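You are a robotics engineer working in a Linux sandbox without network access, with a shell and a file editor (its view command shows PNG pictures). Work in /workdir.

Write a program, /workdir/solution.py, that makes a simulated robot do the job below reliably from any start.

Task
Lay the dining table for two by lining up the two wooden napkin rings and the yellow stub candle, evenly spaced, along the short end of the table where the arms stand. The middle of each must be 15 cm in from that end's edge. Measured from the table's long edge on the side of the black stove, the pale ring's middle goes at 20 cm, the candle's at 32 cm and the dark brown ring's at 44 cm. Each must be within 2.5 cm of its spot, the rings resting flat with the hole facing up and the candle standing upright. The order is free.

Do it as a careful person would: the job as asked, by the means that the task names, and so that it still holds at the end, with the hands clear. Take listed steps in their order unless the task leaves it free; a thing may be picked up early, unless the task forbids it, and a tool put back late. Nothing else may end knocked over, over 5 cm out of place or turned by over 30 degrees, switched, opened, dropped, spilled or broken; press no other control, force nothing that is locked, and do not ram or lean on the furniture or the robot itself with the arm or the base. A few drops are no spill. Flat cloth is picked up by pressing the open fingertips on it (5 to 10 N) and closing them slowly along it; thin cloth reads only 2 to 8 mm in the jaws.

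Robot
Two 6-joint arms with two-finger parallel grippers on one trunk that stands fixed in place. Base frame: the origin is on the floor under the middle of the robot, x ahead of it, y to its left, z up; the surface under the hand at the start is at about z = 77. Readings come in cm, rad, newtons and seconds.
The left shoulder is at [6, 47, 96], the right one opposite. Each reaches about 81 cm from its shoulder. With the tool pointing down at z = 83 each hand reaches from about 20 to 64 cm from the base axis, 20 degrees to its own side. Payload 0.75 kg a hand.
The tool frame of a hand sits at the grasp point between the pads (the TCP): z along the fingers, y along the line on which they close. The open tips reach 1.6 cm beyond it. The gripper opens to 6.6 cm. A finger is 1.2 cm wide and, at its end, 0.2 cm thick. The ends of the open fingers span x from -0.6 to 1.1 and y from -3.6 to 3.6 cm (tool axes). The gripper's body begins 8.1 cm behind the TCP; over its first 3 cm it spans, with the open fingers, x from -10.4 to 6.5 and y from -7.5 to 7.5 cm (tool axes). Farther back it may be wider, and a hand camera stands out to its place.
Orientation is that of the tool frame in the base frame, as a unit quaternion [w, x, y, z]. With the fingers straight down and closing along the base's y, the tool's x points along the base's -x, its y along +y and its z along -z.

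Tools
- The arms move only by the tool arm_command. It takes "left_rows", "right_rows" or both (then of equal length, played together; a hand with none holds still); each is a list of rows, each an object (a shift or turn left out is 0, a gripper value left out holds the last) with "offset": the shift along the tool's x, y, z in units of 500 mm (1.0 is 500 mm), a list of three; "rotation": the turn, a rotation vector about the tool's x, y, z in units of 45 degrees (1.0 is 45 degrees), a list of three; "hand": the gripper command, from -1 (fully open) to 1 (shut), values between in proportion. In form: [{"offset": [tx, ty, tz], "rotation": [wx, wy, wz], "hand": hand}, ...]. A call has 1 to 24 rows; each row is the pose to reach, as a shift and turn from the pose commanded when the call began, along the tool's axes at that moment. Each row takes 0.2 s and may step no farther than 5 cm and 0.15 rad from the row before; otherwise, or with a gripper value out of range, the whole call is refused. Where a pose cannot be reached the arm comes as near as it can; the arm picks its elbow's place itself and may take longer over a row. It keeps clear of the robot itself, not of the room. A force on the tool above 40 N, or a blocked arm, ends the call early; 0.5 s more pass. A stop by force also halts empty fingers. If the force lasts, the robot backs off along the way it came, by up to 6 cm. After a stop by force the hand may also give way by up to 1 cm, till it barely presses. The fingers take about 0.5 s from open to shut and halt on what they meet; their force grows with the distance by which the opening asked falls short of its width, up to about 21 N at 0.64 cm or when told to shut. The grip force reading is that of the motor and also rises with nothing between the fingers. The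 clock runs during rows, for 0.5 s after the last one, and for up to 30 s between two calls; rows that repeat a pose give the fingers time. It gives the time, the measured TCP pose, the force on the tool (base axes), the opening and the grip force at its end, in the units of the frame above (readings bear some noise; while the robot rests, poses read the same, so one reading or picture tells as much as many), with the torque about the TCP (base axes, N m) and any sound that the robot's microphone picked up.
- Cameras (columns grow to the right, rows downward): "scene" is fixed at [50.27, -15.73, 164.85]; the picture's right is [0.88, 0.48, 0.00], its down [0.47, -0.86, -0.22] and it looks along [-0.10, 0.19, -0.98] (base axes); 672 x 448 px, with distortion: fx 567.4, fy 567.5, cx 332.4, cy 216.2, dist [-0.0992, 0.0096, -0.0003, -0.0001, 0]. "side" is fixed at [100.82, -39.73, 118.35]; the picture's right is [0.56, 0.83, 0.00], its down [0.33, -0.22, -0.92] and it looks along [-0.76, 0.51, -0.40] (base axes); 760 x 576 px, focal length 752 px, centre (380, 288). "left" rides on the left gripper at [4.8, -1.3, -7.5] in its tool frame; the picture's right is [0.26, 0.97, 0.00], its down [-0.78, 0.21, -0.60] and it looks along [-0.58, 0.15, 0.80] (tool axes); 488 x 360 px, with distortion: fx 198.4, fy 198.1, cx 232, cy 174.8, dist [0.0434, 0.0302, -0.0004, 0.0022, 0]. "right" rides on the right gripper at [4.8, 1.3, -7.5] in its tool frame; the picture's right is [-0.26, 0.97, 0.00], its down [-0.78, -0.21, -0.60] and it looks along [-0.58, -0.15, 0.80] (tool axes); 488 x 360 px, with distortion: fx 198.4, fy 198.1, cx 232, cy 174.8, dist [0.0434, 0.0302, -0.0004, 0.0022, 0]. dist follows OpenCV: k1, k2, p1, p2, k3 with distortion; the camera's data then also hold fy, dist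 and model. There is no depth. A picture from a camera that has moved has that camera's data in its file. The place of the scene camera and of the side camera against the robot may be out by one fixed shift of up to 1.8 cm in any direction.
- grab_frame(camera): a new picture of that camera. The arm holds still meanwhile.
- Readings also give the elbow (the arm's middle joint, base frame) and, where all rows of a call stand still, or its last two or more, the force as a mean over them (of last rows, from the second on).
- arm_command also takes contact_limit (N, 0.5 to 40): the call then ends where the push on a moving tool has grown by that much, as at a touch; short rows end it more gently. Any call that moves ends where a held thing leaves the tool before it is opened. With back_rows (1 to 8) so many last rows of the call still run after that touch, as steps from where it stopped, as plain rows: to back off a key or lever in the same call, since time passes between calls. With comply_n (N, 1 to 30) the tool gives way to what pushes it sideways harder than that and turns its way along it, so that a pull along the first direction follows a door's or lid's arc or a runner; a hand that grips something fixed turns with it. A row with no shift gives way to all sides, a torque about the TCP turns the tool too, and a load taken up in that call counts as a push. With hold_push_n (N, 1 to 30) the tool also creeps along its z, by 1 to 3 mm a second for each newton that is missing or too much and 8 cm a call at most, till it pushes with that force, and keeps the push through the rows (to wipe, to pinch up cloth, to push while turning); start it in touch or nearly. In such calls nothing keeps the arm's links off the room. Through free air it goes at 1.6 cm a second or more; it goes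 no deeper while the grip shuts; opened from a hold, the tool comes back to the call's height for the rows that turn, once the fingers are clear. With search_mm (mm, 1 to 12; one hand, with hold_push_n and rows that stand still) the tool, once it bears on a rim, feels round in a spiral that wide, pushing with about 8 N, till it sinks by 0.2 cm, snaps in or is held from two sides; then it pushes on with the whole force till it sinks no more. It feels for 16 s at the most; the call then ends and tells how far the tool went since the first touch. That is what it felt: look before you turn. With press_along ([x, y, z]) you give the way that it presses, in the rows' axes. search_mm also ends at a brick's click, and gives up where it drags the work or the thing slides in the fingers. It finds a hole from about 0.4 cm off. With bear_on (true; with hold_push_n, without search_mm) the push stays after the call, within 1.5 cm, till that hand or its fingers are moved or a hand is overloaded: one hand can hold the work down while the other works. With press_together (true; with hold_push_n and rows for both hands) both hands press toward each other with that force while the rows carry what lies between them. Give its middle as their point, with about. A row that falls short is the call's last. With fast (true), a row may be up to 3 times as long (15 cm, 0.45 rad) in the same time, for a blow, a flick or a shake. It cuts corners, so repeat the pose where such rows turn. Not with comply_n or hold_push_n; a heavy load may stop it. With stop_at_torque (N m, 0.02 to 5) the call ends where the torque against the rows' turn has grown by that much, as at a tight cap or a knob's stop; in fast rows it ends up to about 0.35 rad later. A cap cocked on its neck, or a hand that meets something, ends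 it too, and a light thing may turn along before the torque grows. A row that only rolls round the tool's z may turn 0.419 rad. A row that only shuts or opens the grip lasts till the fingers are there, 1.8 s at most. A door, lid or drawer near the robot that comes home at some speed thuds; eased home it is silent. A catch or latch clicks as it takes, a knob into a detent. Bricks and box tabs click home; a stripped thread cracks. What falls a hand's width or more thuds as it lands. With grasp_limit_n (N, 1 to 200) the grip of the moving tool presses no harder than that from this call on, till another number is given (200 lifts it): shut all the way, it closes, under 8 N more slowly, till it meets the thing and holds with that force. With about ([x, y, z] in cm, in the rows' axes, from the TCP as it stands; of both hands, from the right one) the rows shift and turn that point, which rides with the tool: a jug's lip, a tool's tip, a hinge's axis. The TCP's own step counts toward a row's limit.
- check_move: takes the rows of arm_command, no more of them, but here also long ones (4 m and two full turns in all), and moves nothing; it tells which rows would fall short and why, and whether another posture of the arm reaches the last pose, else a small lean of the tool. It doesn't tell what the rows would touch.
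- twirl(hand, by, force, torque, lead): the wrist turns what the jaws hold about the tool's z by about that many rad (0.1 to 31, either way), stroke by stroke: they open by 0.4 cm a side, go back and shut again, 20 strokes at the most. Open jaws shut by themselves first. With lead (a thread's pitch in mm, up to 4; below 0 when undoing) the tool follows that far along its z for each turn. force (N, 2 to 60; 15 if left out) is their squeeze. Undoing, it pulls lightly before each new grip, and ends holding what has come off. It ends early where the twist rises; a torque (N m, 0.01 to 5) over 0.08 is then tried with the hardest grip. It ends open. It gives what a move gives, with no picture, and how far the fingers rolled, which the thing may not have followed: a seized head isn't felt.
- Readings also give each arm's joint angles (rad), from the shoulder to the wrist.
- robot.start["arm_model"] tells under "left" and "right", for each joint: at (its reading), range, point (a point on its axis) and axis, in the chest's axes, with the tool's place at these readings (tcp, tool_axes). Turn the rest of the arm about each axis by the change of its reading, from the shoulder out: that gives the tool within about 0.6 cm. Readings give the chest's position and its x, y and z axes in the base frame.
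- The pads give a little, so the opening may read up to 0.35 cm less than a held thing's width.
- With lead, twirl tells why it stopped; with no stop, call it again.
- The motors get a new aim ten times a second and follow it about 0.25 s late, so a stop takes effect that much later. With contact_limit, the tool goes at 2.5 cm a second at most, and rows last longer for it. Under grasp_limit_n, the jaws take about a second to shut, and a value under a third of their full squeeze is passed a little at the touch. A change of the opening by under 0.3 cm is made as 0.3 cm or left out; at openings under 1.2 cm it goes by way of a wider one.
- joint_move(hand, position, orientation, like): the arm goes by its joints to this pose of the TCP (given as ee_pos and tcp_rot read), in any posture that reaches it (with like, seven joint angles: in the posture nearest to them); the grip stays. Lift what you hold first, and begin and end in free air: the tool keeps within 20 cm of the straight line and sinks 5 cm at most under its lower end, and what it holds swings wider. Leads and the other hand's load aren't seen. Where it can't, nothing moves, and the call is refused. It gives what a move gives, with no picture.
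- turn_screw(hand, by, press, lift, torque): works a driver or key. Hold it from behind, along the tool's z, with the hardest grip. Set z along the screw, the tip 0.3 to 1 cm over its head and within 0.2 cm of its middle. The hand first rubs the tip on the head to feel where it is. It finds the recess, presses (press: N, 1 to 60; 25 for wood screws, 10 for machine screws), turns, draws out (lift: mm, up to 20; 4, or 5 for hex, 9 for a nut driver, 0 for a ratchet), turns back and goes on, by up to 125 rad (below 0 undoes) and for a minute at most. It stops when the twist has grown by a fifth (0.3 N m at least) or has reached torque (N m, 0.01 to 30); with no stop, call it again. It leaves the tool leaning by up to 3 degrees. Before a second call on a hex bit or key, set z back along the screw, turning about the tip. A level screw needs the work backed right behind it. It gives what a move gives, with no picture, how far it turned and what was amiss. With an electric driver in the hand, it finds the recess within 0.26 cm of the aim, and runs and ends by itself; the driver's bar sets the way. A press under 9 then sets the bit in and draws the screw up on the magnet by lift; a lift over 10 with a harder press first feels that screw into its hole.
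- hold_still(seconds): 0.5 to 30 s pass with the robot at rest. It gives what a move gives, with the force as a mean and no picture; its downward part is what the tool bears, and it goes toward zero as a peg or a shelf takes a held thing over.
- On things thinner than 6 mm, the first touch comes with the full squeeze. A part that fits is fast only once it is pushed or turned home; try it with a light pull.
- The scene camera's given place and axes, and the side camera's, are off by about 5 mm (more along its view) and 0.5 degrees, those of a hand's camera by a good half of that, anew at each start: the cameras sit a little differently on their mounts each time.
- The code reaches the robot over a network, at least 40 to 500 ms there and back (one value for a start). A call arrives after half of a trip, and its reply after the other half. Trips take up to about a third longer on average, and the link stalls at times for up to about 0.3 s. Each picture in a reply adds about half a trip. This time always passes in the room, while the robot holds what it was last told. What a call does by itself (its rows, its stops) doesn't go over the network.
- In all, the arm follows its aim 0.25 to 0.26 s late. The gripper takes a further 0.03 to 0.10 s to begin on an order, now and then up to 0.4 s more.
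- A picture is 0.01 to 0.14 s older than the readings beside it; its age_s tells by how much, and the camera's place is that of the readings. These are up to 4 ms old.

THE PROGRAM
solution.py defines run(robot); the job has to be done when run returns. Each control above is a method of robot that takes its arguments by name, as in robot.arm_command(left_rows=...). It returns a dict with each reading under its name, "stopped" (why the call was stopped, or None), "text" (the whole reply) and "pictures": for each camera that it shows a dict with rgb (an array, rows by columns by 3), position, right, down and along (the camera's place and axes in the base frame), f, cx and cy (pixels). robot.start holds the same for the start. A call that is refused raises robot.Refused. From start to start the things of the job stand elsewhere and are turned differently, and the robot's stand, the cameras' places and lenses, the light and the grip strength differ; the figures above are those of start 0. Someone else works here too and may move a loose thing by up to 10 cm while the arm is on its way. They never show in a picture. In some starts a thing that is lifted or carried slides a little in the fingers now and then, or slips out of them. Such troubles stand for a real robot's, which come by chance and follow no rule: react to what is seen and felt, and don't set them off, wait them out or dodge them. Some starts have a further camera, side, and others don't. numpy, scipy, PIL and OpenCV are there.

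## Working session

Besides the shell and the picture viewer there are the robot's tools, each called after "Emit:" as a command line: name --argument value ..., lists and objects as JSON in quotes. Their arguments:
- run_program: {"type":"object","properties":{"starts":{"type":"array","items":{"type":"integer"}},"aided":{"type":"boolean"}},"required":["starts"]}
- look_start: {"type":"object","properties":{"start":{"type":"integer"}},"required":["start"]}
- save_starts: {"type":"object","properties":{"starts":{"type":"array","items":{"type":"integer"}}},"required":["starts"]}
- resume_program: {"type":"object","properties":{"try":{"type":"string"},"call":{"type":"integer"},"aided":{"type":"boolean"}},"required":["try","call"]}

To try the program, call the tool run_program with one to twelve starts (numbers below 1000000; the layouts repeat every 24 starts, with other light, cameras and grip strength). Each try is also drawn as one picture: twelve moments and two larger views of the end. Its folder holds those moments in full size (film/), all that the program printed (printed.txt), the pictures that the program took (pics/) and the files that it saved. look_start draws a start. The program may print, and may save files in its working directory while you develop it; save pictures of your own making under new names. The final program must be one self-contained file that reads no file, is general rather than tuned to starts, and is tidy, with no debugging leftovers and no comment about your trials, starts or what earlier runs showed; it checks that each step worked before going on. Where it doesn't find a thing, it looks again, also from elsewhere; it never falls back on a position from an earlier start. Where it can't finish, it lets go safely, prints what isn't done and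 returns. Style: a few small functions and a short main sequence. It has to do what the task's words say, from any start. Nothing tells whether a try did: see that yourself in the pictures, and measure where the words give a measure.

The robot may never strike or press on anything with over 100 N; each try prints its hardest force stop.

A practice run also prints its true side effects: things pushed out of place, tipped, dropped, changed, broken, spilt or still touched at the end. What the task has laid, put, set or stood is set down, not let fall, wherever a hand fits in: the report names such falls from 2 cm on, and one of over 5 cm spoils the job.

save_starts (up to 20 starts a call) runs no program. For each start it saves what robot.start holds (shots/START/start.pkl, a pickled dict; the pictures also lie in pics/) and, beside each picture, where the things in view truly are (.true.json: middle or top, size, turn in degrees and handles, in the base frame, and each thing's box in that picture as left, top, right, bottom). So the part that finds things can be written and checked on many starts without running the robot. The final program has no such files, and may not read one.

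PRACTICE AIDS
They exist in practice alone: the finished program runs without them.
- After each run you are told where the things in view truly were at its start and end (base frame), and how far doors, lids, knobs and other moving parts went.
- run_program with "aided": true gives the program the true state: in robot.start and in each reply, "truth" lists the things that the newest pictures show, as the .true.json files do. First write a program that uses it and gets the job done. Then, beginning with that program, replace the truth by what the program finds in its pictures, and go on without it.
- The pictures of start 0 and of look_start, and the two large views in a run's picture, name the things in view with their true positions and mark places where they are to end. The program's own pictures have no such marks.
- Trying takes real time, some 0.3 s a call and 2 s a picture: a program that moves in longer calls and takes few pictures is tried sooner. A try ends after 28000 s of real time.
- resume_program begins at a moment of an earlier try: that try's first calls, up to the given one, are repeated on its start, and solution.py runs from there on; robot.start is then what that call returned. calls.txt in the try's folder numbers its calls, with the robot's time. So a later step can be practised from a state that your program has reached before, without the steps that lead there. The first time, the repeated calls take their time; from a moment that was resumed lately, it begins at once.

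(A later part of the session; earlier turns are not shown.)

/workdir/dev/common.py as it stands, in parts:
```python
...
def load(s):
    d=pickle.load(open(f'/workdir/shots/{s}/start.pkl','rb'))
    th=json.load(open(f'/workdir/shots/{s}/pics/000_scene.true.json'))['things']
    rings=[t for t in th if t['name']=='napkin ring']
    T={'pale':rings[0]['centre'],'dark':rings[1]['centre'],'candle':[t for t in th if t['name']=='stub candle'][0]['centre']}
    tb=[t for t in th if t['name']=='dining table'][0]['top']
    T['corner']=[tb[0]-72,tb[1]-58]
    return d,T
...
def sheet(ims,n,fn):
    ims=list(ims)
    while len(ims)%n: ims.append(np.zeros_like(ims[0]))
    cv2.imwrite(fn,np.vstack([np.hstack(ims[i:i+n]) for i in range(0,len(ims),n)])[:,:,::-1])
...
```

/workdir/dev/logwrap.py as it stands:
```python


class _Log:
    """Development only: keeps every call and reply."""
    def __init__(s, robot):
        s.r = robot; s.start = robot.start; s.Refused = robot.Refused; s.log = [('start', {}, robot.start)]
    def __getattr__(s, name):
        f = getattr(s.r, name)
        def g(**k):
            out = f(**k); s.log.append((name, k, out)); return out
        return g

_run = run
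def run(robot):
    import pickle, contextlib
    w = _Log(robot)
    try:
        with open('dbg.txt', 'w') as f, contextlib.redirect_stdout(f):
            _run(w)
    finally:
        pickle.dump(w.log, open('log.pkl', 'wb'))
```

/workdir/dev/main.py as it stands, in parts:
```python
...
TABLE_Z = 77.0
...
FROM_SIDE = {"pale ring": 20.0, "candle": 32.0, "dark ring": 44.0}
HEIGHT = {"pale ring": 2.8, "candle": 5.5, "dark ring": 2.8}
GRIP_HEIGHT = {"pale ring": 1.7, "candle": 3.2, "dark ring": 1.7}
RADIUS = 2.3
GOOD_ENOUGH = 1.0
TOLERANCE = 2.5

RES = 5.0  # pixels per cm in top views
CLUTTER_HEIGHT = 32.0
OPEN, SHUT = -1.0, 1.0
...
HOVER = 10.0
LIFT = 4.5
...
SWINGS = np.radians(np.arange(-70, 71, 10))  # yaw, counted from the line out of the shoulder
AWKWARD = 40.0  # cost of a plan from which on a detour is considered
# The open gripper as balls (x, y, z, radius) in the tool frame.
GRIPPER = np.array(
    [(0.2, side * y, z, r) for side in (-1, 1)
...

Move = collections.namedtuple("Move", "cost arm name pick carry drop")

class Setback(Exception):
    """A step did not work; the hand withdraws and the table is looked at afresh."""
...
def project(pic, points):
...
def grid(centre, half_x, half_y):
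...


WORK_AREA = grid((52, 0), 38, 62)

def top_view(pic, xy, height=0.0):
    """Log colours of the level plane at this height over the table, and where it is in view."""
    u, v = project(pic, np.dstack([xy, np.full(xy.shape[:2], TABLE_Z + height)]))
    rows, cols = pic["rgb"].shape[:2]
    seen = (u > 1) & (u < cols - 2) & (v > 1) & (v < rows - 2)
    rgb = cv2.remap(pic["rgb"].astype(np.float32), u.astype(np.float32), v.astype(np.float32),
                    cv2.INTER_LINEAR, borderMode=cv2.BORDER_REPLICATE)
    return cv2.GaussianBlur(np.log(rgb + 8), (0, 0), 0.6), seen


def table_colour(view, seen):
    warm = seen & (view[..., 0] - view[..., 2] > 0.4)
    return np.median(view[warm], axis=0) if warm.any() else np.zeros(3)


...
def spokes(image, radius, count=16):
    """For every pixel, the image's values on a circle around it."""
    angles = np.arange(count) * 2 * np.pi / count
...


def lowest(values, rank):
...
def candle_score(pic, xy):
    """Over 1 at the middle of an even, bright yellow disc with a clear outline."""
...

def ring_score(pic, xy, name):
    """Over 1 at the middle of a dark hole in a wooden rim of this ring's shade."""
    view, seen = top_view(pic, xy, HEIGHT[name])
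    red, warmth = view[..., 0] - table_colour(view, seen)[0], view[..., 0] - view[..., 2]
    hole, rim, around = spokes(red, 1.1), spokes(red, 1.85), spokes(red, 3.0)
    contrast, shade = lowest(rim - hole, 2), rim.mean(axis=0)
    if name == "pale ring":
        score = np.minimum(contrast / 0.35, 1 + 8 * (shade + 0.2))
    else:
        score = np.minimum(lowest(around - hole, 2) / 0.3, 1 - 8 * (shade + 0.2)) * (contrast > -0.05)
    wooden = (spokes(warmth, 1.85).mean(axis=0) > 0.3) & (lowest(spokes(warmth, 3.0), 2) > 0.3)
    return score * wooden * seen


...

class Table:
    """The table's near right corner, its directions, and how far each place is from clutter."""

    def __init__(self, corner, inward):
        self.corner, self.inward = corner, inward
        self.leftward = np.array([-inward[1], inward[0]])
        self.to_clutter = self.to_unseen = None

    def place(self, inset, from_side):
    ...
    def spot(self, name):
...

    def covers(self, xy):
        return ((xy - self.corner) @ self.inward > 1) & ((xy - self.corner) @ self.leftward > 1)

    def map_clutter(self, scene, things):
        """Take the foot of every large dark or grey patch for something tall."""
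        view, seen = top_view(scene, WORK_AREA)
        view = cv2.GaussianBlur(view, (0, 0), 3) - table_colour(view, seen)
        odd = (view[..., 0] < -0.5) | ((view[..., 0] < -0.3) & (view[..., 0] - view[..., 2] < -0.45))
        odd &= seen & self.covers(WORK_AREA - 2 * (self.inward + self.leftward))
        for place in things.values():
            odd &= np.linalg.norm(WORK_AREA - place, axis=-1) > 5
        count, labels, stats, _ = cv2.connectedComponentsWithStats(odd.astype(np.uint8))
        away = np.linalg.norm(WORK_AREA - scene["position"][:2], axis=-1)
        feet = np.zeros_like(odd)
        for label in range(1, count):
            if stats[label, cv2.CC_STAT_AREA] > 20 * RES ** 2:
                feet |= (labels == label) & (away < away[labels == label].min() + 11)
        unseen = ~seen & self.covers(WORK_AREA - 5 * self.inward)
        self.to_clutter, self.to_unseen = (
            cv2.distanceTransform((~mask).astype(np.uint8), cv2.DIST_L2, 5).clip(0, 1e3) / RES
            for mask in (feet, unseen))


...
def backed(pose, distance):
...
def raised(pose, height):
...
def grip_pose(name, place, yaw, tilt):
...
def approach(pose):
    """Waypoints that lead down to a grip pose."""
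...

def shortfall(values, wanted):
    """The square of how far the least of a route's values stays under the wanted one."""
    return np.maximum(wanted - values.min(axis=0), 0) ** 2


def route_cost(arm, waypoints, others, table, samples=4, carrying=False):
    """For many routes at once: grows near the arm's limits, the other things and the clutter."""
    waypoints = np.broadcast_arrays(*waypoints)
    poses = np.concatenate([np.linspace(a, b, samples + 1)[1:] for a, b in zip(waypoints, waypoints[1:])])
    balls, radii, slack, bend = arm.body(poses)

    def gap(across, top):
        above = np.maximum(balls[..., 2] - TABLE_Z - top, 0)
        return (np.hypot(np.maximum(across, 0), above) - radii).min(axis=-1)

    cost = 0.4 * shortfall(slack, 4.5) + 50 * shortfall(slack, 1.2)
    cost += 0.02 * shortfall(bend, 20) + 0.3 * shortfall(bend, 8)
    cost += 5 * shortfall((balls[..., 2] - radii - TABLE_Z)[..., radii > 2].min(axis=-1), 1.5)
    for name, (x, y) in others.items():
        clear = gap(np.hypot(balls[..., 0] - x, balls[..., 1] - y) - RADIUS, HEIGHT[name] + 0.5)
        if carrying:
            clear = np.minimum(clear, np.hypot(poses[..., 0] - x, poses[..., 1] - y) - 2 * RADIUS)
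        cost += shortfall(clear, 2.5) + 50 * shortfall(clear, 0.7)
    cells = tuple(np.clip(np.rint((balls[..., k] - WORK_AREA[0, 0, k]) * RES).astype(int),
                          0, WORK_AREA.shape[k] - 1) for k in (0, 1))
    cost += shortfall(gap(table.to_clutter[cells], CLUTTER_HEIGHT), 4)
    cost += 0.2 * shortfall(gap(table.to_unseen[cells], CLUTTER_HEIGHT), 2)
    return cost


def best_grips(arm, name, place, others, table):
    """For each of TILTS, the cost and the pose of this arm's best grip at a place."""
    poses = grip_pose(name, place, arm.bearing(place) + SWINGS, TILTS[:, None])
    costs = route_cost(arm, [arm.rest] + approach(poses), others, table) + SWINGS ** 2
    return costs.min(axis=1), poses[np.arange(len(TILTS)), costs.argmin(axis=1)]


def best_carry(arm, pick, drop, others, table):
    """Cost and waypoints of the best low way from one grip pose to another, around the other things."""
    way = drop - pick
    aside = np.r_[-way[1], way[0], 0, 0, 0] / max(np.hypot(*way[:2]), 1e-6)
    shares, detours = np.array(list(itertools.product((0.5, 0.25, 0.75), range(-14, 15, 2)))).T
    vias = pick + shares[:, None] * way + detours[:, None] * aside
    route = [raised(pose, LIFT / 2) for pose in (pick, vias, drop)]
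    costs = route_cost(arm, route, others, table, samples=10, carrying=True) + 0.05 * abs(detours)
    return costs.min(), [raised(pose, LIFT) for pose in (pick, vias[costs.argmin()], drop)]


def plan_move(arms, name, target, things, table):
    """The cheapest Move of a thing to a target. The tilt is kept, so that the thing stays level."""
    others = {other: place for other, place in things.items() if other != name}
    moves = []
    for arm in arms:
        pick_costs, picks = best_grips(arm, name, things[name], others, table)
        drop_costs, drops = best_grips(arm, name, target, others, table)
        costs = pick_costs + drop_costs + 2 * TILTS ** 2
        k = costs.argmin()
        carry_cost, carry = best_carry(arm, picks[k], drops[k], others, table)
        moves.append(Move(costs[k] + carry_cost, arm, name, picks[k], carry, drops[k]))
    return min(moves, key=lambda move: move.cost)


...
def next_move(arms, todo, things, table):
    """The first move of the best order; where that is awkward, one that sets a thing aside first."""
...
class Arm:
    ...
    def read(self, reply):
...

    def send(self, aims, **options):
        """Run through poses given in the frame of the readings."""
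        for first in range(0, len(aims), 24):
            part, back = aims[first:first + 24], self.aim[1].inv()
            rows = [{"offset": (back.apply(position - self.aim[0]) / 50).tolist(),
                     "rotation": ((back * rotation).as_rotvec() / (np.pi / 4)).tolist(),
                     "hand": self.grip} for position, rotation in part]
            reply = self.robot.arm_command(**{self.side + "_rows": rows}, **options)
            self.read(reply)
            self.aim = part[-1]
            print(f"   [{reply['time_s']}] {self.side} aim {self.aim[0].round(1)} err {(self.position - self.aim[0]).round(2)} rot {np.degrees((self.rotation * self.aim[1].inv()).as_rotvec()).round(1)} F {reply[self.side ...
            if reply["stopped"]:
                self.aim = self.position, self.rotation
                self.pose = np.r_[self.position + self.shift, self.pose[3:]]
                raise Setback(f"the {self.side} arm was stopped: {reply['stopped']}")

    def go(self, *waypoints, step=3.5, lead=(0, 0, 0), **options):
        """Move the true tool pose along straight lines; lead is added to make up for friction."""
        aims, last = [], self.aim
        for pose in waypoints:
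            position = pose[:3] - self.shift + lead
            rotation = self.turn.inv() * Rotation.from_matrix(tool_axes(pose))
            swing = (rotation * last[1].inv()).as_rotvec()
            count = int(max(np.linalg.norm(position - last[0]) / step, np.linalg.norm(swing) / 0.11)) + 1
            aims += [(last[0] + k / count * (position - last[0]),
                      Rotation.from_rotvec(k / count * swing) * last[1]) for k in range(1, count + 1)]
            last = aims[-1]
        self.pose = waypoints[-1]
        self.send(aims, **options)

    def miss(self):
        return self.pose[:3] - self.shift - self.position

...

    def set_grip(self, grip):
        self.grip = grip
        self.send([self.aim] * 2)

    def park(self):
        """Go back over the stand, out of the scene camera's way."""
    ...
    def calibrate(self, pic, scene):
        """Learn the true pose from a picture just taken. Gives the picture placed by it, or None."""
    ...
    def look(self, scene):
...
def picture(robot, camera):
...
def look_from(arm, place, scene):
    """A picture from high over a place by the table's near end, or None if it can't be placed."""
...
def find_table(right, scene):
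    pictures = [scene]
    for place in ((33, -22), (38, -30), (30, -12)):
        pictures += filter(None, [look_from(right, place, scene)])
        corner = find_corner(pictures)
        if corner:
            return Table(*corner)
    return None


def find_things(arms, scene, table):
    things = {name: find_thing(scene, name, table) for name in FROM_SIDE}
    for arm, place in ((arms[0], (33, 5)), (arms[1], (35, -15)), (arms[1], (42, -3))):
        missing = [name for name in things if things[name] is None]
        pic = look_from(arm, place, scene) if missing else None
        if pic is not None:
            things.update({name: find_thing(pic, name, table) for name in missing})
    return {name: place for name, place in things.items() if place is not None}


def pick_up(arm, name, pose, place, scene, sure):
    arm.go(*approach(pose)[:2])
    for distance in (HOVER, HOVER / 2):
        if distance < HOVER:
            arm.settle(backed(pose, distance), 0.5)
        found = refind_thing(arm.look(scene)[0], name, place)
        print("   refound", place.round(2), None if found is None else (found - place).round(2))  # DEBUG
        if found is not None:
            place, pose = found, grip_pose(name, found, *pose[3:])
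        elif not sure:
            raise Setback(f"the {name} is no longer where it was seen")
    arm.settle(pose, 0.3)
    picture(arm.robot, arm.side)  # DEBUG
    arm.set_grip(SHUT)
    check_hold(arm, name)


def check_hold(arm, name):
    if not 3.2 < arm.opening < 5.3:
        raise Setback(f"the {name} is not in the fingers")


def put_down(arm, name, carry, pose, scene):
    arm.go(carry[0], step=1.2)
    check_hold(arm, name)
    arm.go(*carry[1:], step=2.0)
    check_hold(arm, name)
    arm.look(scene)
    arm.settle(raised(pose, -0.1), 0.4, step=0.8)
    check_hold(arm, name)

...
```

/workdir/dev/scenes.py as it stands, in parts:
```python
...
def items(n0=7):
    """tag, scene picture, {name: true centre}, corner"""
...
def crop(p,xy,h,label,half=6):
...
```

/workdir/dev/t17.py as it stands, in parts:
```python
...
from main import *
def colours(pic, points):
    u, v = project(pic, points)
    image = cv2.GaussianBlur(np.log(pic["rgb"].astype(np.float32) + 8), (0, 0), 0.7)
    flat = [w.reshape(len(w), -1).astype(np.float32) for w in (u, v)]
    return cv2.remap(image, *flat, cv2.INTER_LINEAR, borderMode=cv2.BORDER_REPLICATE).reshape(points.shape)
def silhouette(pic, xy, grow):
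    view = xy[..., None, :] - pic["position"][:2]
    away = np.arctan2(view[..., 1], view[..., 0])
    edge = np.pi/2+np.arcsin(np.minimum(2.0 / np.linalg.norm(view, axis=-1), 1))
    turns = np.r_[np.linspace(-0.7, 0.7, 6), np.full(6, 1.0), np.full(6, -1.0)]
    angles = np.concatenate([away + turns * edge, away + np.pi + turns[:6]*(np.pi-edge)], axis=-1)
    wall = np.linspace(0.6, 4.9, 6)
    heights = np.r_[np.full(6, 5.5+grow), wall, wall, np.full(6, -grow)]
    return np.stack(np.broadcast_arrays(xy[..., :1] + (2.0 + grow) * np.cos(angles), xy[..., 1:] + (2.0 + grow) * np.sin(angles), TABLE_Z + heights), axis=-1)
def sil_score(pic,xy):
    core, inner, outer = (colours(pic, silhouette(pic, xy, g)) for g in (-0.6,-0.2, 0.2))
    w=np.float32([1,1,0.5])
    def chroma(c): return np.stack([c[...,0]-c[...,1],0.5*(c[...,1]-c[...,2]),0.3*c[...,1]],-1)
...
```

```bash
cd /workdir/dev; cp main.py main_v1.py; python3 - <<'EOF'
s=open('main.py').read()
def rep(a,b,new):
    global s
    i=s.index(a); j=s.index(b,i) if b else len(s)
    s=s[:i]+new+s[j:]

rep('def top_view(','def table_colour','''def colours(pic, points):
    """The picture's log colours at these points, and which of them are in view."""
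    u, v = project(pic, points)
    rows, cols = pic["rgb"].shape[:2]
    seen = (u > 1) & (u < cols - 2) & (v > 1) & (v < rows - 2)
    maps = [w.reshape(len(w), -1).astype(np.float32) for w in (u, v)]
    rgb = cv2.remap(pic["rgb"].astype(np.float32), *maps, cv2.INTER_LINEAR, borderMode=cv2.BORDER_REPLICATE)
    return np.log(rgb + 8).reshape(points.shape), seen


def top_view(pic, xy, height=0.0):
    """The level plane at this height over the table, as seen from above."""
    view, seen = colours(pic, np.dstack([xy, np.full(xy.shape[:2], TABLE_Z + height)]))
    return cv2.GaussianBlur(view, (0, 0), 0.6), seen


''')

rep('def ring_score(','class Table','''def ring_score(pic, xy):
    """Over 1 at the middle of a shaded hole in a wooden rim; also the rim's shade against the table."""
    view, seen = top_view(pic, xy, HEIGHT["pale ring"])
    view = view - table_colour(view, seen)
    hole, rim, around = (spokes(view, radius) for radius in (1.25, 1.85, 2.6))
    red, green, blue = np.moveaxis(rim.mean(axis=0), -1, 0)
    step = lowest((rim - hole)[..., 0], 2)
    ridge = (2 * rim - hole - around)[..., 0].mean(axis=0)
    wooden = (red > -0.8) & (abs(red - green) < 0.25) & (green - blue > -0.55)
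    return np.minimum(step / 0.18, ridge / 0.1) * wooden * (hole[..., 0].mean(axis=0) > -1.5) * seen, red


def candle_outline(pic, xy, grow):
    """Points round the outline that a candle at each place, grown by so much, shows to the camera."""
    x, y = (xy[..., k, None] - pic["position"][k] for k in (0, 1))
    tangent = np.pi / 2 + np.arcsin(np.minimum(CANDLE_RADIUS / np.hypot(x, y), 1))
    arc, wall = np.linspace(-0.7, 0.7, 6), np.linspace(0.1, 0.9, 6) * HEIGHT["candle"]
    turns = [arc * tangent, tangent + 0 * arc, -tangent + 0 * arc, np.pi + arc * (np.pi - tangent)]
    angles = np.arctan2(y, x) + np.concatenate(turns, axis=-1)
    heights = np.r_[np.full(6, HEIGHT["candle"] + grow), wall, wall, np.full(6, -grow)]
    level = xy[..., None, :] + (CANDLE_RADIUS + grow) * np.stack([np.cos(angles), np.sin(angles)], axis=-1)
    return np.concatenate([level, np.broadcast_to(TABLE_Z + heights, angles.shape)[..., None]], axis=-1)


def close_candle_score(pic, xy):
    """Over 1 where a candle's outline encloses an even ochre. Works from the side, too."""
    (core, _), (inner, seen), (outer, _) = (colours(pic, candle_outline(pic, xy, grow))
                                            for grow in (-0.7, -0.2, 0.2))
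    to_hues = np.array([[1, -1, 0], [0, 0.4, -0.4], [0, 0.25, 0]]).T
    edge, blotch = (np.linalg.norm((inner - other) @ to_hues, axis=-1) for other in (outer, core))
    hues = inner @ to_hues
    redness, warmth, _ = np.moveaxis(np.median(hues, axis=-2), -1, 0)
    uneven = np.minimum(blotch, 0.1) + np.minimum(abs(hues[..., 0] - redness[..., None]), 0.1)
    ochre = (redness > 0.12) & (redness < 0.55) & (warmth > 0.3) & (seen.mean(axis=-1) > 0.8)
    return 1.2 * np.minimum(edge, 0.15).mean(axis=-1) / (uneven.mean(axis=-1) + 0.04) * ochre


def peaks(score, xy):
    """Cell and middle of each peak of a score over 1, the highest first."""
    while score.max() > 1:
        best = np.unravel_index(score.argmax(), score.shape)
        distance = np.linalg.norm(xy - xy[best], axis=-1)
        weights = np.maximum(score - 0.7 * score[best], 0) * (distance < 0.7)
        yield best, np.tensordot(weights, xy, 2) / weights.sum()
        score = score * (distance > 3.5)


def things_in(pic, table):
    """The places of those of the three things that the picture shows."""
    things, free = {}, table.covers(WORK_AREA, depth=FREE_END)
    score, shade = ring_score(pic, WORK_AREA)
    for cell, place in peaks(score * free, WORK_AREA):
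        things.setdefault("pale ring" if shade[cell] > -0.08 else "dark ring", place)
    for cell, place in peaks(candle_score(pic, WORK_AREA) * free, WORK_AREA):
        things.setdefault("candle", place)
    return things


def refind(pic, name, expected):
    """The thing's place by a close hand picture, or None if it is not about where expected."""
    xy = grid(expected, 5, 5)
    if name == "candle":
        score = close_candle_score(pic, xy)
    else:
        red = top_view(pic, xy, HEIGHT[name])[0][..., 0].copy()
        score = lowest(spokes(red, 1.85) - spokes(red, 1.3), 2) / 0.15
    for _, place in peaks(score * (np.linalg.norm(xy - expected, axis=-1) < 2.5), xy):
        return place if np.linalg.norm(place - expected) < 1.3 else None
    return None


''')

rep('    def covers(self','    def map_clutter','''    def covers(self, xy, margin=1.0, depth=np.inf):
        """Which places are on the table, clear of its edges and no farther from its corner than depth."""
        local = (xy - self.corner) @ np.c_[self.inward, self.leftward]
        return (local.min(axis=-1) > margin) & (local.max(axis=-1) < depth)

''')
s=s.replace('self.covers(WORK_AREA - 2 * (self.inward + self.leftward))','self.covers(WORK_AREA, margin=3)')
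s=s.replace('RADIUS = 2.3\n','RADIUS = 2.3\nCANDLE_RADIUS = 2.0\nFREE_END = 70.0  # the things are sought this far from the table\'s near right corner, along either edge\n')
s=s.replace('GOOD_ENOUGH = 1.0','GOOD_ENOUGH = 1.1')
s=s.replace('AWKWARD = 40.0  # cost of a plan from which on a detour is considered\n','AWKWARD = 40.0  # cost of a plan from which on a detour is considered\nUNSAFE = 150.0  # cost from which on a move is not made\n')
s=s.replace('''def shortfall(''','''def retreat(pose):
    """Waypoints that lead away from it, straight up at first."""
    return [raised(pose, 7), approach(pose)[0]]


def shortfall(''')
s=s.replace("route_cost(arm, [arm.rest] + approach(poses), others, table)","route_cost(arm, [arm.rest] + approach(poses) + retreat(poses)[:1], others, table)")
s=s.replace('''    cost += shortfall(gap(table.to_clutter[cells], CLUTTER_HEIGHT), 4)
''','''    clear = gap(table.to_clutter[cells], CLUTTER_HEIGHT)
    cost += shortfall(clear, 4) + 10 * shortfall(clear, 0.5)
''')

rep('    def miss(self)','    def set_grip','''    def true_pose(self):
        return np.r_[self.position + self.shift, self.pose[3:]]

    def settle(self, pose, within):
        """Go to a pose and push the command on until the readings agree with it."""
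        lead = np.zeros(3)
        for _ in range(3):
            self.go(pose, step=1.0, lead=lead)
            miss = (pose - self.true_pose())[:3]
            if np.linalg.norm(miss) < within:
                break
            if np.linalg.norm(miss) > 2:
                raise Setback(f"something is in the {self.side} hand's way")
            lead = np.clip(lead + 0.9 * miss, -1.3, 1.3)

    def lower(self, pose):
        """Go down to a pose in short steps; stop sooner where the table takes the held thing."""
        for height in (1.5, 0.5, -0.5, -1.2):
            self.go(raised(pose, height), step=0.8)
            above = self.true_pose()[2] - pose[2]
            if above < 0.1 or above - height > 1.5:
                break

    def holds(self):
        return self.grip == SHUT and 3.2 < self.opening < 5.3

''')
s=s.replace("self.pose = np.r_[self.position + self.shift, self.pose[3:]]\n                raise","self.pose = self.true_pose()\n                raise")

rep('def find_things(',None,'''def find_things(arms, scene, table):
    """The things' places by the scene picture; the hands look for those that it does not show."""
    things = things_in(scene, table)
    for arm, place in ((arms[0], (33, 5)), (arms[1], (35, -15)), (arms[1], (42, -3))):
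        pic = look_from(arm, place, scene) if len(things) < len(FROM_SIDE) else None
        if pic is not None:
            things = {**things_in(pic, table), **things}
    return things


def pick_up(move, place, scene, insist):
    """Take the thing, aiming anew by each look on the way down. Gives the grip pose."""
    arm, name, pose = move.arm, move.name, move.pick
    arm.go(approach(pose)[0])
    arm.look(scene)
    for distance in (HOVER, HOVER / 2):
        arm.go(backed(pose, distance), step=2.0)
        found = refind(arm.look(scene)[0], name, place)
        print("   refound", place.round(2), None if found is None else (found - place).round(2))  # DEBUG
        if found is not None:
            pose = grip_pose(name, found, *pose[3:])
        elif not insist:
            raise Setback(f"the {name} is no longer where it was seen")
    arm.settle(pose, 0.35)
    picture(arm.robot, arm.side)  # DEBUG
    arm.set_grip(SHUT)
    check_hold(move)
    return pose


def check_hold(move):
    if not move.arm.holds():
        raise Setback(f"the {move.name} is not in the fingers")


def put_down(move, pick, scene):
    """Carry the thing low over the table, so that it can't fall far, and stand it on its place."""
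    move.arm.go(raised(pick, LIFT), step=1.2)
    check_hold(move)
    move.arm.go(move.via, raised(move.drop, LIFT), step=2.0)
    check_hold(move)
    move.arm.look(scene)
    move.arm.lower(move.drop)
    move.arm.set_grip(OPEN)


def withdraw(arm, name):
    """Set down what the hand may still hold, and take it up and away."""
    if arm.holds():
        arm.lower(np.r_[arm.pose[:2], grip_pose(name, arm.pose[:2], *arm.pose[3:])[2:]])
        arm.set_grip(OPEN)
    if arm.pose[2] < TABLE_Z + 12:
        arm.go(*retreat(arm.pose), step=2.0)
    arm.grip = OPEN
    arm.park()


def attempt(step, *arguments):
    """Whether a step ran to its end."""
    try:
        step(*arguments)
    except Setback as trouble:
        print(trouble)
        return False
    return True


def shift_thing(move, place, scene, insist):
    put_down(move, pick_up(move, place, scene, insist), scene)


def misplaced(things, table, allowed):
    return [name for name in FROM_SIDE
            if name not in things or np.linalg.norm(things[name] - table.spot(name)) > allowed]


def lay_table(robot, arms, table):
    """Look, move one thing, and look again, until all are in place. Gives their last places."""
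    tried = {}
    for moves_left in range(12, -1, -1):
        scene = picture(robot, "scene")
        things = find_things(arms, scene, table)
        print("things", {k: v.round(1).tolist() for k, v in things.items()}, {k: round(float(np.linalg.norm(v - table.spot(k))), 2) for k, v in things.items()})  # DEBUG
        todo = [name for name in misplaced(things, table, GOOD_ENOUGH) if name in things]
        if not todo or not moves_left:
            break
        table.map_clutter(scene, things)
        move = next_move(arms, todo, things, table)
        print("plan", round(move.cost, 1), move.arm.side, move.name, np.degrees(move.pick[3:]).round(), np.degrees(move.drop[3:]).round(), move.via[:2].round())  # DEBUG
        if move.cost > UNSAFE:
            print(f"The {move.name} can't be moved without hitting something.")
            break
        place = things[move.name]
        unmoved = np.linalg.norm(place - tried.get(move.name, np.inf)) < 0.3
        tried[move.name] = place
        attempt(shift_thing, move, place, scene, unmoved)
        if not any(attempt(withdraw, move.arm, move.name) for _ in range(3)):
            raise Setback(f"the {move.arm.side} arm can't withdraw")
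    return things


def run(robot):
    arms = [Arm(robot, "left"), Arm(robot, "right")]
    try:
        for arm in arms:
            arm.calibrate(robot.start["pictures"][arm.side], robot.start["pictures"]["scene"])
            arm.park()
        table = find_table(arms[1], picture(robot, "scene"))
        print("corner", table.corner.round(2), table.inward.round(4))  # DEBUG
        things = lay_table(robot, arms, table)
    except Setback as trouble:
        print(f"Not done: the things are not all lined up, as {trouble}.")
        return
    for name in misplaced(things, table, TOLERANCE):
        print(f"Not done: the {name} is", "off its spot." if name in things else "not found upright.")
''')
s=s.replace('''            return Table(*corner)
    return None
''','''            return Table(*corner)
    raise Setback("the table's edges were not found")
''')
s=s.replace('"cost arm name pick carry drop"','"cost arm name pick via drop"')
s=s.replace('''    """Cost and waypoints of the best low way from one grip pose to another, around the other things."""''','''    """Cost and middle waypoint of the best low way between two grip poses, around the other things."""''')
s=s.replace("return costs.min(), [raised(pose, LIFT) for pose in (pick, vias[costs.argmin()], drop)]","return costs.min(), raised(vias[costs.argmin()], LIFT)")
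s=s.replace("carry_cost, carry = best_carry","carry_cost, via = best_carry").replace("picks[k], carry, drops[k]","picks[k], via, drops[k]")
s=s.replace('''            reply = self.robot.arm_command(**{self.side + "_rows": rows}, **options)
''','''            try:
                reply = self.robot.arm_command(**{self.side + "_rows": rows})
            except self.robot.Refused as refusal:
                raise Setback(f"a move was refused: {refusal}") from refusal
''').replace("def send(self, aims, **options)","def send(self, aims)").replace(", lead=(0, 0, 0), **options)",", lead=(0, 0, 0))").replace("self.send(aims, **options)","self.send(aims)")
open('main.py','w').write(s)
EOF
cat > t21.py <<'EOF'
from scenes import *
import time
E={n:[] for n in FROM_SIDE}; t=time.time(); N=0
for tag,p,T,c in items():
    th=things_in(p,Table(c,np.array([1.,0]))); N+=1
    for n in FROM_SIDE:
        if n not in th: print(tag,n,'missing')
        elif np.linalg.norm(th[n]-T[n][:2])>2.2: print(tag,n,'wrong',th[n].round(1),T[n])
print(N,(time.time()-t)/N)
D=[o for o in pickle.load(open('close.pkl','rb')) if 3.5<o['dist']<12.5]
for o in D:
    n='candle' if 'candle' in o['name'] else 'pale ring'
    f=refind(o['pic'],n,o['place'])
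    if f is None or np.linalg.norm(f-o['place'])>0.6: print(o['tag'],n,o['ok'],f"d{o['dist']:.0f} t{o['tilt']:.0f}",None if f is None else (f-o['place']).round(1))
print(len(D))
EOF
python3 t21.py
```

```text
25 dark ring wrong [ 31.4 -26.8] [61.8, -9.5, 78.4]
33 dark ring wrong [ 30.5 -23.6] [56.8, -3.6, 78.4]
40 candle missing
46 dark ring wrong [ 48.3 -32.8] [60.1, -11.2, 78.4]
52 dark ring wrong [42.7 25.1] [56.3, -5.1, 78.4]
99 candle missing
157 0.6980888144985126
start0:13 pale ring False d12 t17 None
start15:44 candle True d9 t50 [ 1.2 -0.1]
start15:46 candle False d5 t50 None
start15:54 pale ring True d12 t40 None
start15:57 pale ring False d12 t40 None
start17:13 pale ring False d11 t14 None
start17:25 candle True d10 t57 [ 0.8 -0.1]
start26:11 pale ring True d12 t30 None
start26:22 pale ring False d11 t25 None
start26:52 candle True d12 t56 [0.6 0.4]
start26:54 candle False d7 t54 [0.6 0.6]
start26:62 candle False d7 t54 [0.7 0.4]
start26:91 pale ring True d12 t10 None
start26:94 pale ring True d11 t9 None
start26:123 pale ring True d12 t9 None
start26:123 pale ring True d12 t9 None
start28:11 candle True d11 t30 None
start28:11 pale ring True d10 t30 None
start28:14 candle False d8 t30 None
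start28:14 pale ring False d9 t30 None
start28:78 candle True d12 t35 None
start28:95 pale ring True d10 t44 None
start28:100 pale ring False d7 t43 None
start7:15 candle False d10 t27 None
start7:30 pale ring True d10 t35 None
start7:38 pale ring True d12 t37 None
start7:56 pale ring True d9 t21 [0.7 0.4]
start7:68 pale ring False d7 t21 None
101
```

```bash
cd /workdir/dev; python3 - <<'EOF'
s=open('main.py').read()
s=s.replace("wooden = (red > -0.8) & (abs(red - green) < 0.25) & (green - blue > -0.55)","wooden = (rim[..., 0].min(axis=0) > -0.9) & (abs(red - green) < 0.25) & (green - blue > -0.55)")
open('main.py','w').write(s)
s=open('t16.py').read()
EOF
cat > t22.py <<'EOF'
from scenes import *
F=[];TR=[]
for tag,p,T,c in items():
    sc,sh=ring_score(p,WORK_AREA); sc=sc*Table(c,np.array([1.,0])).covers(WORK_AREA)
    for n in ('pale ring','dark ring'):
        near=np.linalg.norm(WORK_AREA-T[n][:2],axis=-1)<3.5
        i=np.unravel_index((sc*near).argmax(),sc.shape)
        TR.append((sc[i],tag,crop(p,T[n][:2],HEIGHT[n],f'{tag[-9:]} {sc[i]:.1f}'),n,sh[i])); sc=sc*~near
    i=np.unravel_index(sc.argmax(),sc.shape)
    F.append((sc[i],tag,crop(p,WORK_AREA[i],2.8,f'{tag[-9:]} {sc[i]:.1f}')))
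F.sort(key=lambda f:-f[0]); TR.sort(key=lambda f:f[0])
print('true',np.percentile([t[0] for t in TR],[0,2,5,10,50]).round(2),'false',np.percentile([t[0] for t in F],[50,90,98,100]).round(2))
for n in ('pale ring','dark ring'): print(np.percentile([t[4] for t in TR if t[3]==n],[0,2,50,98,100]).round(2))
sheet([t[2] for t in TR[:10]]+[f[2] for f in F[:10]],10,'m1.png')
EOF
python3 t22.py; cat main.py logwrap.py > ../solution.py
```

```text
true [1.07 1.64 1.79 2.   3.12] false [0.72 0.8  0.86 1.23]
[-0.01  0.04  0.12  0.17  0.2 ]
[-0.47 -0.46 -0.38 -0.29 -0.28]
```

View /workdir/dev/m1.png

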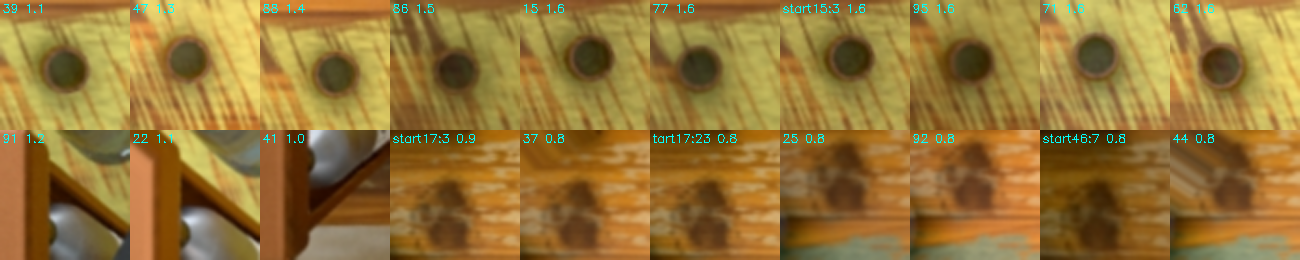

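```bash
cd /workdir/dev; sed -i 's|np.minimum(step / 0.18, ridge / 0.1)|np.minimum(step / 0.2, 0.7 + ridge / 0.15)|; s|shade\[cell\] > -0.08|shade[cell] > -0.14|' main.py; python3 t22.py; cat main.py logwrap.py > ../solution.py
```

```text
true [1.42 1.61 1.68 1.86 2.81] false [0.65 0.72 0.77 1.11]
[-0.01  0.04  0.12  0.17  0.2 ]
[-0.47 -0.46 -0.38 -0.29 -0.28]
```

Emit:
run_program --starts '[28,46,15,26,8,11,3,5]' --aided true

```text
start 28: the program ran to its end; ended at 126 s after 76 calls; force stops 0; side effects: none; picture: runs/009_start28/film.png
truly, at the start (base frame, cm): napkin ring middle [49.5, 2.7, 78.4], turned 94.0 degrees; dining table top [100.0, 23.0, 77.0], turned 90.0 degrees; stub candle middle [45.4, 9.1, 79.7], turned -11.0 degrees; napkin ring middle [56.3, -5.1, 78.4], turned -15.0 degrees; gas cylinder middle [41.0, 38.0, 90.7], turned 0.0 degrees; soda maker middle [41.0, 43.5, 92.0], turned -180.0 degrees; soda flask middle [57.0, 41.0, 87.0], turned 90.0 degrees
truly, at the end (base frame, cm): napkin ring middle [42.8, -15.1, 78.4], turned 67.0 degrees; stub candle middle [43.2, -3.2, 79.7], turned -18.0 degrees; napkin ring middle [43.1, 8.9, 78.4], turned 3.0 degrees; gas cylinder middle [41.0, 38.0, 90.7], turned 0.0 degrees; soda maker middle [41.0, 43.5, 92.0], turned -180.0 degrees

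start 46: the program ran to its end; ended at 100 s after 66 calls; force stops 0; side effects: none; picture: runs/009_start46/film.png
truly, at the start (base frame, cm): napkin ring middle [48.4, -8.1, 78.4], turned -156.0 degrees; dining table top [105.0, 18.0, 77.0], turned 90.0 degrees; stub candle middle [57.0, -2.0, 79.7], turned -100.0 degrees; napkin ring middle [60.1, -11.2, 78.4], turned 167.0 degrees; gas cylinder middle [46.0, 33.0, 90.7], turned 0.0 degrees; gas button middle [46.0, 36.0, 107.7], slid to -0.0 (shut 0.0, open 0.4); soda maker middle [46.0, 38.5, 92.0], turned -180.0 degrees; soda maker seal middle [46.0, 43.3, 102.1], slid to 0.0 (shut 0.0, open 2.2); soda flask middle [62.0, 36.0, 87.0], turned 90.0 degrees
truly, at the end (base frame, cm): napkin ring middle [48.8, -19.2, 78.4], turned -175.0 degrees; dining table top [105.0, 18.0, 77.0], turned 90.0 degrees; stub candle middle [48.0, -7.9, 79.7], turned -120.0 degrees; napkin ring middle [48.3, 4.4, 78.4], turned 176.0 degrees; gas button middle [46.0, 36.0, 107.7], slid to -0.0 (shut 0.0, open 0.4); soda maker middle [46.0, 38.5, 92.0], turned -180.0 degrees; gas cylinder middle [46.0, 33.0, 90.7], turned 0.0 degrees; soda maker seal middle [46.0, 43.3, 102.1], slid to 0.0 (shut 0.0, open 2.2)
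truly, parts that move: gas button slides from 0 (shut) to 4 (open) mm: -0 at the start, -0 to -0 on the way, -0 at the end; soda maker seal slides from 0 (shut) to 22 (open) mm: 0 at the start, 0 to 0 on the way, 0 at the end

start 15: the program ran to its end; ended at 134 s after 89 calls; force stops 0; side effects: none; picture: runs/009_start15/film.png
truly, at the start (base frame, cm): napkin ring middle [49.5, 1.1, 78.4], turned 9.0 degrees; dining table top [105.0, 18.0, 77.0], turned 90.0 degrees; stub candle middle [67.2, 6.3, 79.7], turned 126.0 degrees; napkin ring middle [60.2, -13.1, 78.4], turned 74.0 degrees; gas button middle [46.0, 36.0, 107.7], slid to -0.0 (shut 0.0, open 0.4); gas cylinder middle [46.0, 33.0, 90.7], turned 0.0 degrees; soda maker middle [46.0, 38.5, 92.0], turned -180.0 degrees; soda maker seal middle [46.0, 43.3, 102.1], slid to 0.0 (shut 0.0, open 2.2); soda flask middle [62.0, 36.0, 87.0], turned 90.0 degrees
truly, at the end (base frame, cm): napkin ring middle [48.0, -19.7, 78.4], turned -34.0 degrees; stub candle middle [48.3, -7.8, 79.7], turned 114.0 degrees; napkin ring middle [48.2, 3.8, 78.4], turned 90.0 degrees; gas button middle [46.0, 36.0, 107.7], slid to -0.0 (shut 0.0, open 0.4); soda maker middle [46.0, 38.5, 92.0], turned -180.0 degrees; gas cylinder middle [46.0, 33.0, 90.7], turned 0.0 degrees
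truly, parts that move: gas button slides from 0 (shut) to 4 (open) mm: -0 at the start, -0 to -0 on the way, -0 at the end; soda maker seal slides from 0 (shut) to 22 (open) mm: 0 at the start, 0 to 0 on the way, 0 at the end; churn lid turns from 0 (shut) to 100 (open) degrees: -0 at the start, -0 to -0 on the way, -0 at the end

start 26: the program ran to its end; ended at 138 s after 100 calls; force stops 0; side effects: none; picture: runs/009_start26/film.png
truly, at the start (base frame, cm): napkin ring middle [56.4, 0.1, 78.4], turned 107.0 degrees; dining table top [100.0, 18.0, 77.0], turned 90.0 degrees; stub candle middle [63.7, 16.9, 79.7], turned 61.0 degrees; napkin ring middle [59.3, -8.7, 78.4], turned -15.0 degrees; gas cylinder middle [41.0, 32.9, 90.7], turned 1.0 degrees; gas button middle [41.0, 35.9, 107.7], slid to -0.0 (shut 0.0, open 0.4); soda maker middle [40.9, 38.4, 92.0], turned -178.0 degrees; soda maker seal middle [40.8, 43.2, 102.1], slid to 0.0 (shut 0.0, open 2.2); soda flask middle [57.0, 36.0, 87.0], turned 90.0 degrees
truly, at the end (base frame, cm): napkin ring middle [42.5, -19.3, 78.4], turned 48.0 degrees; dining table top [100.0, 18.0, 77.0], turned 90.0 degrees; stub candle middle [43.3, -7.5, 79.7], turned 22.0 degrees; napkin ring middle [43.6, 4.7, 78.4], turned 6.0 degrees; gas button middle [41.0, 35.9, 107.7], slid to -0.0 (shut 0.0, open 0.4); soda maker middle [40.9, 38.4, 92.0], turned -178.0 degrees; gas cylinder middle [41.0, 32.9, 90.7], turned 1.0 degrees; soda maker seal middle [40.8, 43.2, 102.1], slid to 0.0 (shut 0.0, open 2.2)
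truly, parts that move: gas button slides from 0 (shut) to 4 (open) mm: -0 at the start, -0 to -0 on the way, -0 at the end; soda maker seal slides from 0 (shut) to 22 (open) mm: 0 at the start, 0 to 0 on the way, 0 at the end; churn lid turns from 0 (shut) to 100 (open) degrees: -0 at the start, -0 to -0 on the way, -0 at the end

start 8: the program ran to its end; ended at 156 s after 92 calls; force stops 0; side effects: votive tipped; picture: runs/009_start8/film.png
truly, at the start (base frame, cm): napkin ring middle [45.1, 4.7, 78.4], turned -55.0 degrees; dining table top [100.0, 18.0, 77.0], turned 90.0 degrees; stub candle middle [61.0, 16.4, 79.7], turned -52.0 degrees; napkin ring middle [58.4, 1.6, 78.4], turned -114.0 degrees; gas button middle [41.0, 36.0, 107.7], slid to -0.0 (shut 0.0, open 0.4); gas cylinder middle [41.0, 33.0, 90.7], turned 0.0 degrees; soda maker middle [41.0, 38.5, 92.0], turned -180.0 degrees; soda flask middle [57.0, 36.0, 87.0], turned 90.0 degrees
truly, at the end (base frame, cm): napkin ring middle [42.6, -20.1, 78.4], turned -57.0 degrees; dining table top [100.0, 18.0, 77.0], turned 90.0 degrees; stub candle middle [36.9, 1.7, 79.0], turned -66.0 degrees; napkin ring middle [42.0, 3.4, 78.4], turned -97.0 degrees; gas button middle [41.0, 36.0, 107.7], slid to -0.0 (shut 0.0, open 0.4); soda maker middle [41.0, 38.5, 92.0], turned -180.0 degrees; gas cylinder middle [41.0, 33.0, 90.7], turned 0.0 degrees
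truly, parts that move: gas button slides from 0 (shut) to 4 (open) mm: -0 at the start, -0 to -0 on the way, -0 at the end; soda maker seal slides from 0 (shut) to 22 (open) mm: 0 at the start, 0 to 0 on the way, 0 at the end; churn lid turns from 0 (shut) to 100 (open) degrees: -0 at the start, -0 to -0 on the way, -0 at the end

start 11: the program ran to its end; ended at 120 s after 69 calls; force stops 0; side effects: none; picture: runs/009_start11/film.png
truly, at the start (base frame, cm): napkin ring middle [46.3, -3.5, 78.4], turned -48.0 degrees; dining table top [100.0, 23.0, 77.0], turned 90.0 degrees; stub candle middle [47.4, 18.9, 79.7], turned 10.0 degrees; napkin ring middle [55.2, -8.3, 78.4], turned -128.0 degrees; gas button middle [41.0, 41.0, 107.7], slid to -0.0 (shut 0.0, open 0.4); gas cylinder middle [41.0, 38.0, 90.7], turned 0.0 degrees; soda maker middle [41.0, 43.5, 92.0], turned -180.0 degrees; soda maker seal middle [41.0, 48.3, 102.1], slid to 0.0 (shut 0.0, open 2.2)
truly, at the end (base frame, cm): napkin ring middle [43.1, -14.4, 78.4], turned -51.0 degrees; stub candle middle [42.8, -2.9, 79.7], turned -29.0 degrees; napkin ring middle [42.9, 8.9, 78.4], turned -119.0 degrees; gas button middle [41.0, 41.0, 107.7], slid to -0.0 (shut 0.0, open 0.4); gas cylinder middle [41.0, 38.0, 90.7], turned 0.0 degrees; soda maker middle [41.0, 43.5, 92.0], turned -180.0 degrees; soda maker seal middle [41.0, 48.3, 102.1], slid to 0.0 (shut 0.0, open 2.2)
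truly, parts that move: gas button slides from 0 (shut) to 4 (open) mm: -0 at the start, -0 to -0 on the way, -0 at the end; soda maker seal slides from 0 (shut) to 22 (open) mm: 0 at the start, 0 to 0 on the way, 0 at the end

start 3: the program ran to its end; ended at 100 s after 68 calls; force stops 0; side effects: none; picture: runs/009_start3/film.png
truly, at the start (base frame, cm): napkin ring middle [55.2, 0.5, 78.4], turned 138.0 degrees; dining table top [100.0, 18.0, 77.0], turned 90.0 degrees; stub candle middle [43.8, 12.3, 79.7], turned 48.0 degrees; napkin ring middle [59.3, -9.0, 78.4], turned 35.0 degrees; gas button middle [41.0, 36.0, 107.7], slid to -0.0 (shut 0.0, open 0.4); gas cylinder middle [41.0, 33.0, 90.7], turned 0.0 degrees; soda maker middle [41.0, 38.5, 92.0], turned -180.0 degrees; soda maker seal middle [41.0, 43.3, 102.1], slid to 0.0 (shut 0.0, open 2.2); soda flask middle [57.0, 36.0, 87.0], turned 90.0 degrees
truly, at the end (base frame, cm): napkin ring middle [43.4, -19.3, 78.4], turned 91.0 degrees; stub candle middle [43.1, -7.2, 79.7], turned 6.0 degrees; napkin ring middle [43.1, 4.3, 78.4], turned 54.0 degrees; gas button middle [41.0, 36.0, 107.7], slid to -0.0 (shut 0.0, open 0.4); soda maker middle [41.0, 38.5, 92.0], turned -180.0 degrees; gas cylinder middle [41.0, 33.0, 90.7], turned 0.0 degrees; soda maker seal middle [41.0, 43.3, 102.1], slid to 0.0 (shut 0.0, open 2.2)
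truly, parts that move: gas button slides from 0 (shut) to 4 (open) mm: -0 at the start, -0 to -0 on the way, -0 at the end; soda maker seal slides from 0 (shut) to 22 (open) mm: 0 at the start, 0 to 0 on the way, 0 at the end

start 5: the program ran to its end; ended at 104 s after 69 calls; force stops 0; side effects: none; picture: runs/009_start5/film.png
truly, at the start (base frame, cm): napkin ring middle [43.2, -3.2, 78.4], turned 114.0 degrees; dining table top [100.0, 23.0, 77.0], turned 90.0 degrees; stub candle middle [60.2, 4.5, 79.7], turned 35.0 degrees; napkin ring middle [54.9, -5.7, 78.4], turned 53.0 degrees; gas cylinder middle [41.0, 38.0, 90.7], turned 0.0 degrees; soda maker middle [41.0, 43.5, 92.0], turned -180.0 degrees; soda maker seal middle [41.0, 48.3, 102.1], slid to 0.0 (shut 0.0, open 2.2); soda flask middle [57.0, 41.0, 87.0], turned 90.0 degrees
truly, at the end (base frame, cm): napkin ring middle [43.2, -13.8, 78.4], turned 106.0 degrees; stub candle middle [43.1, -2.6, 79.7], turned 48.0 degrees; napkin ring middle [43.0, 10.1, 78.4], turned 50.0 degrees; gas cylinder middle [41.0, 38.0, 90.7], turned 0.0 degrees; soda maker middle [41.0, 43.5, 92.0], turned -180.0 degrees; soda maker seal middle [41.0, 48.3, 102.1], slid to 0.0 (shut 0.0, open 2.2)
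truly, parts that move: soda maker seal slides from 0 (shut) to 22 (open) mm: 0 at the start, 0 to 0 on the way, 0 at the end; gas button slides from 0 (shut) to 4 (open) mm: -0 at the start, -0 to -0 on the way, -0 at the end
```

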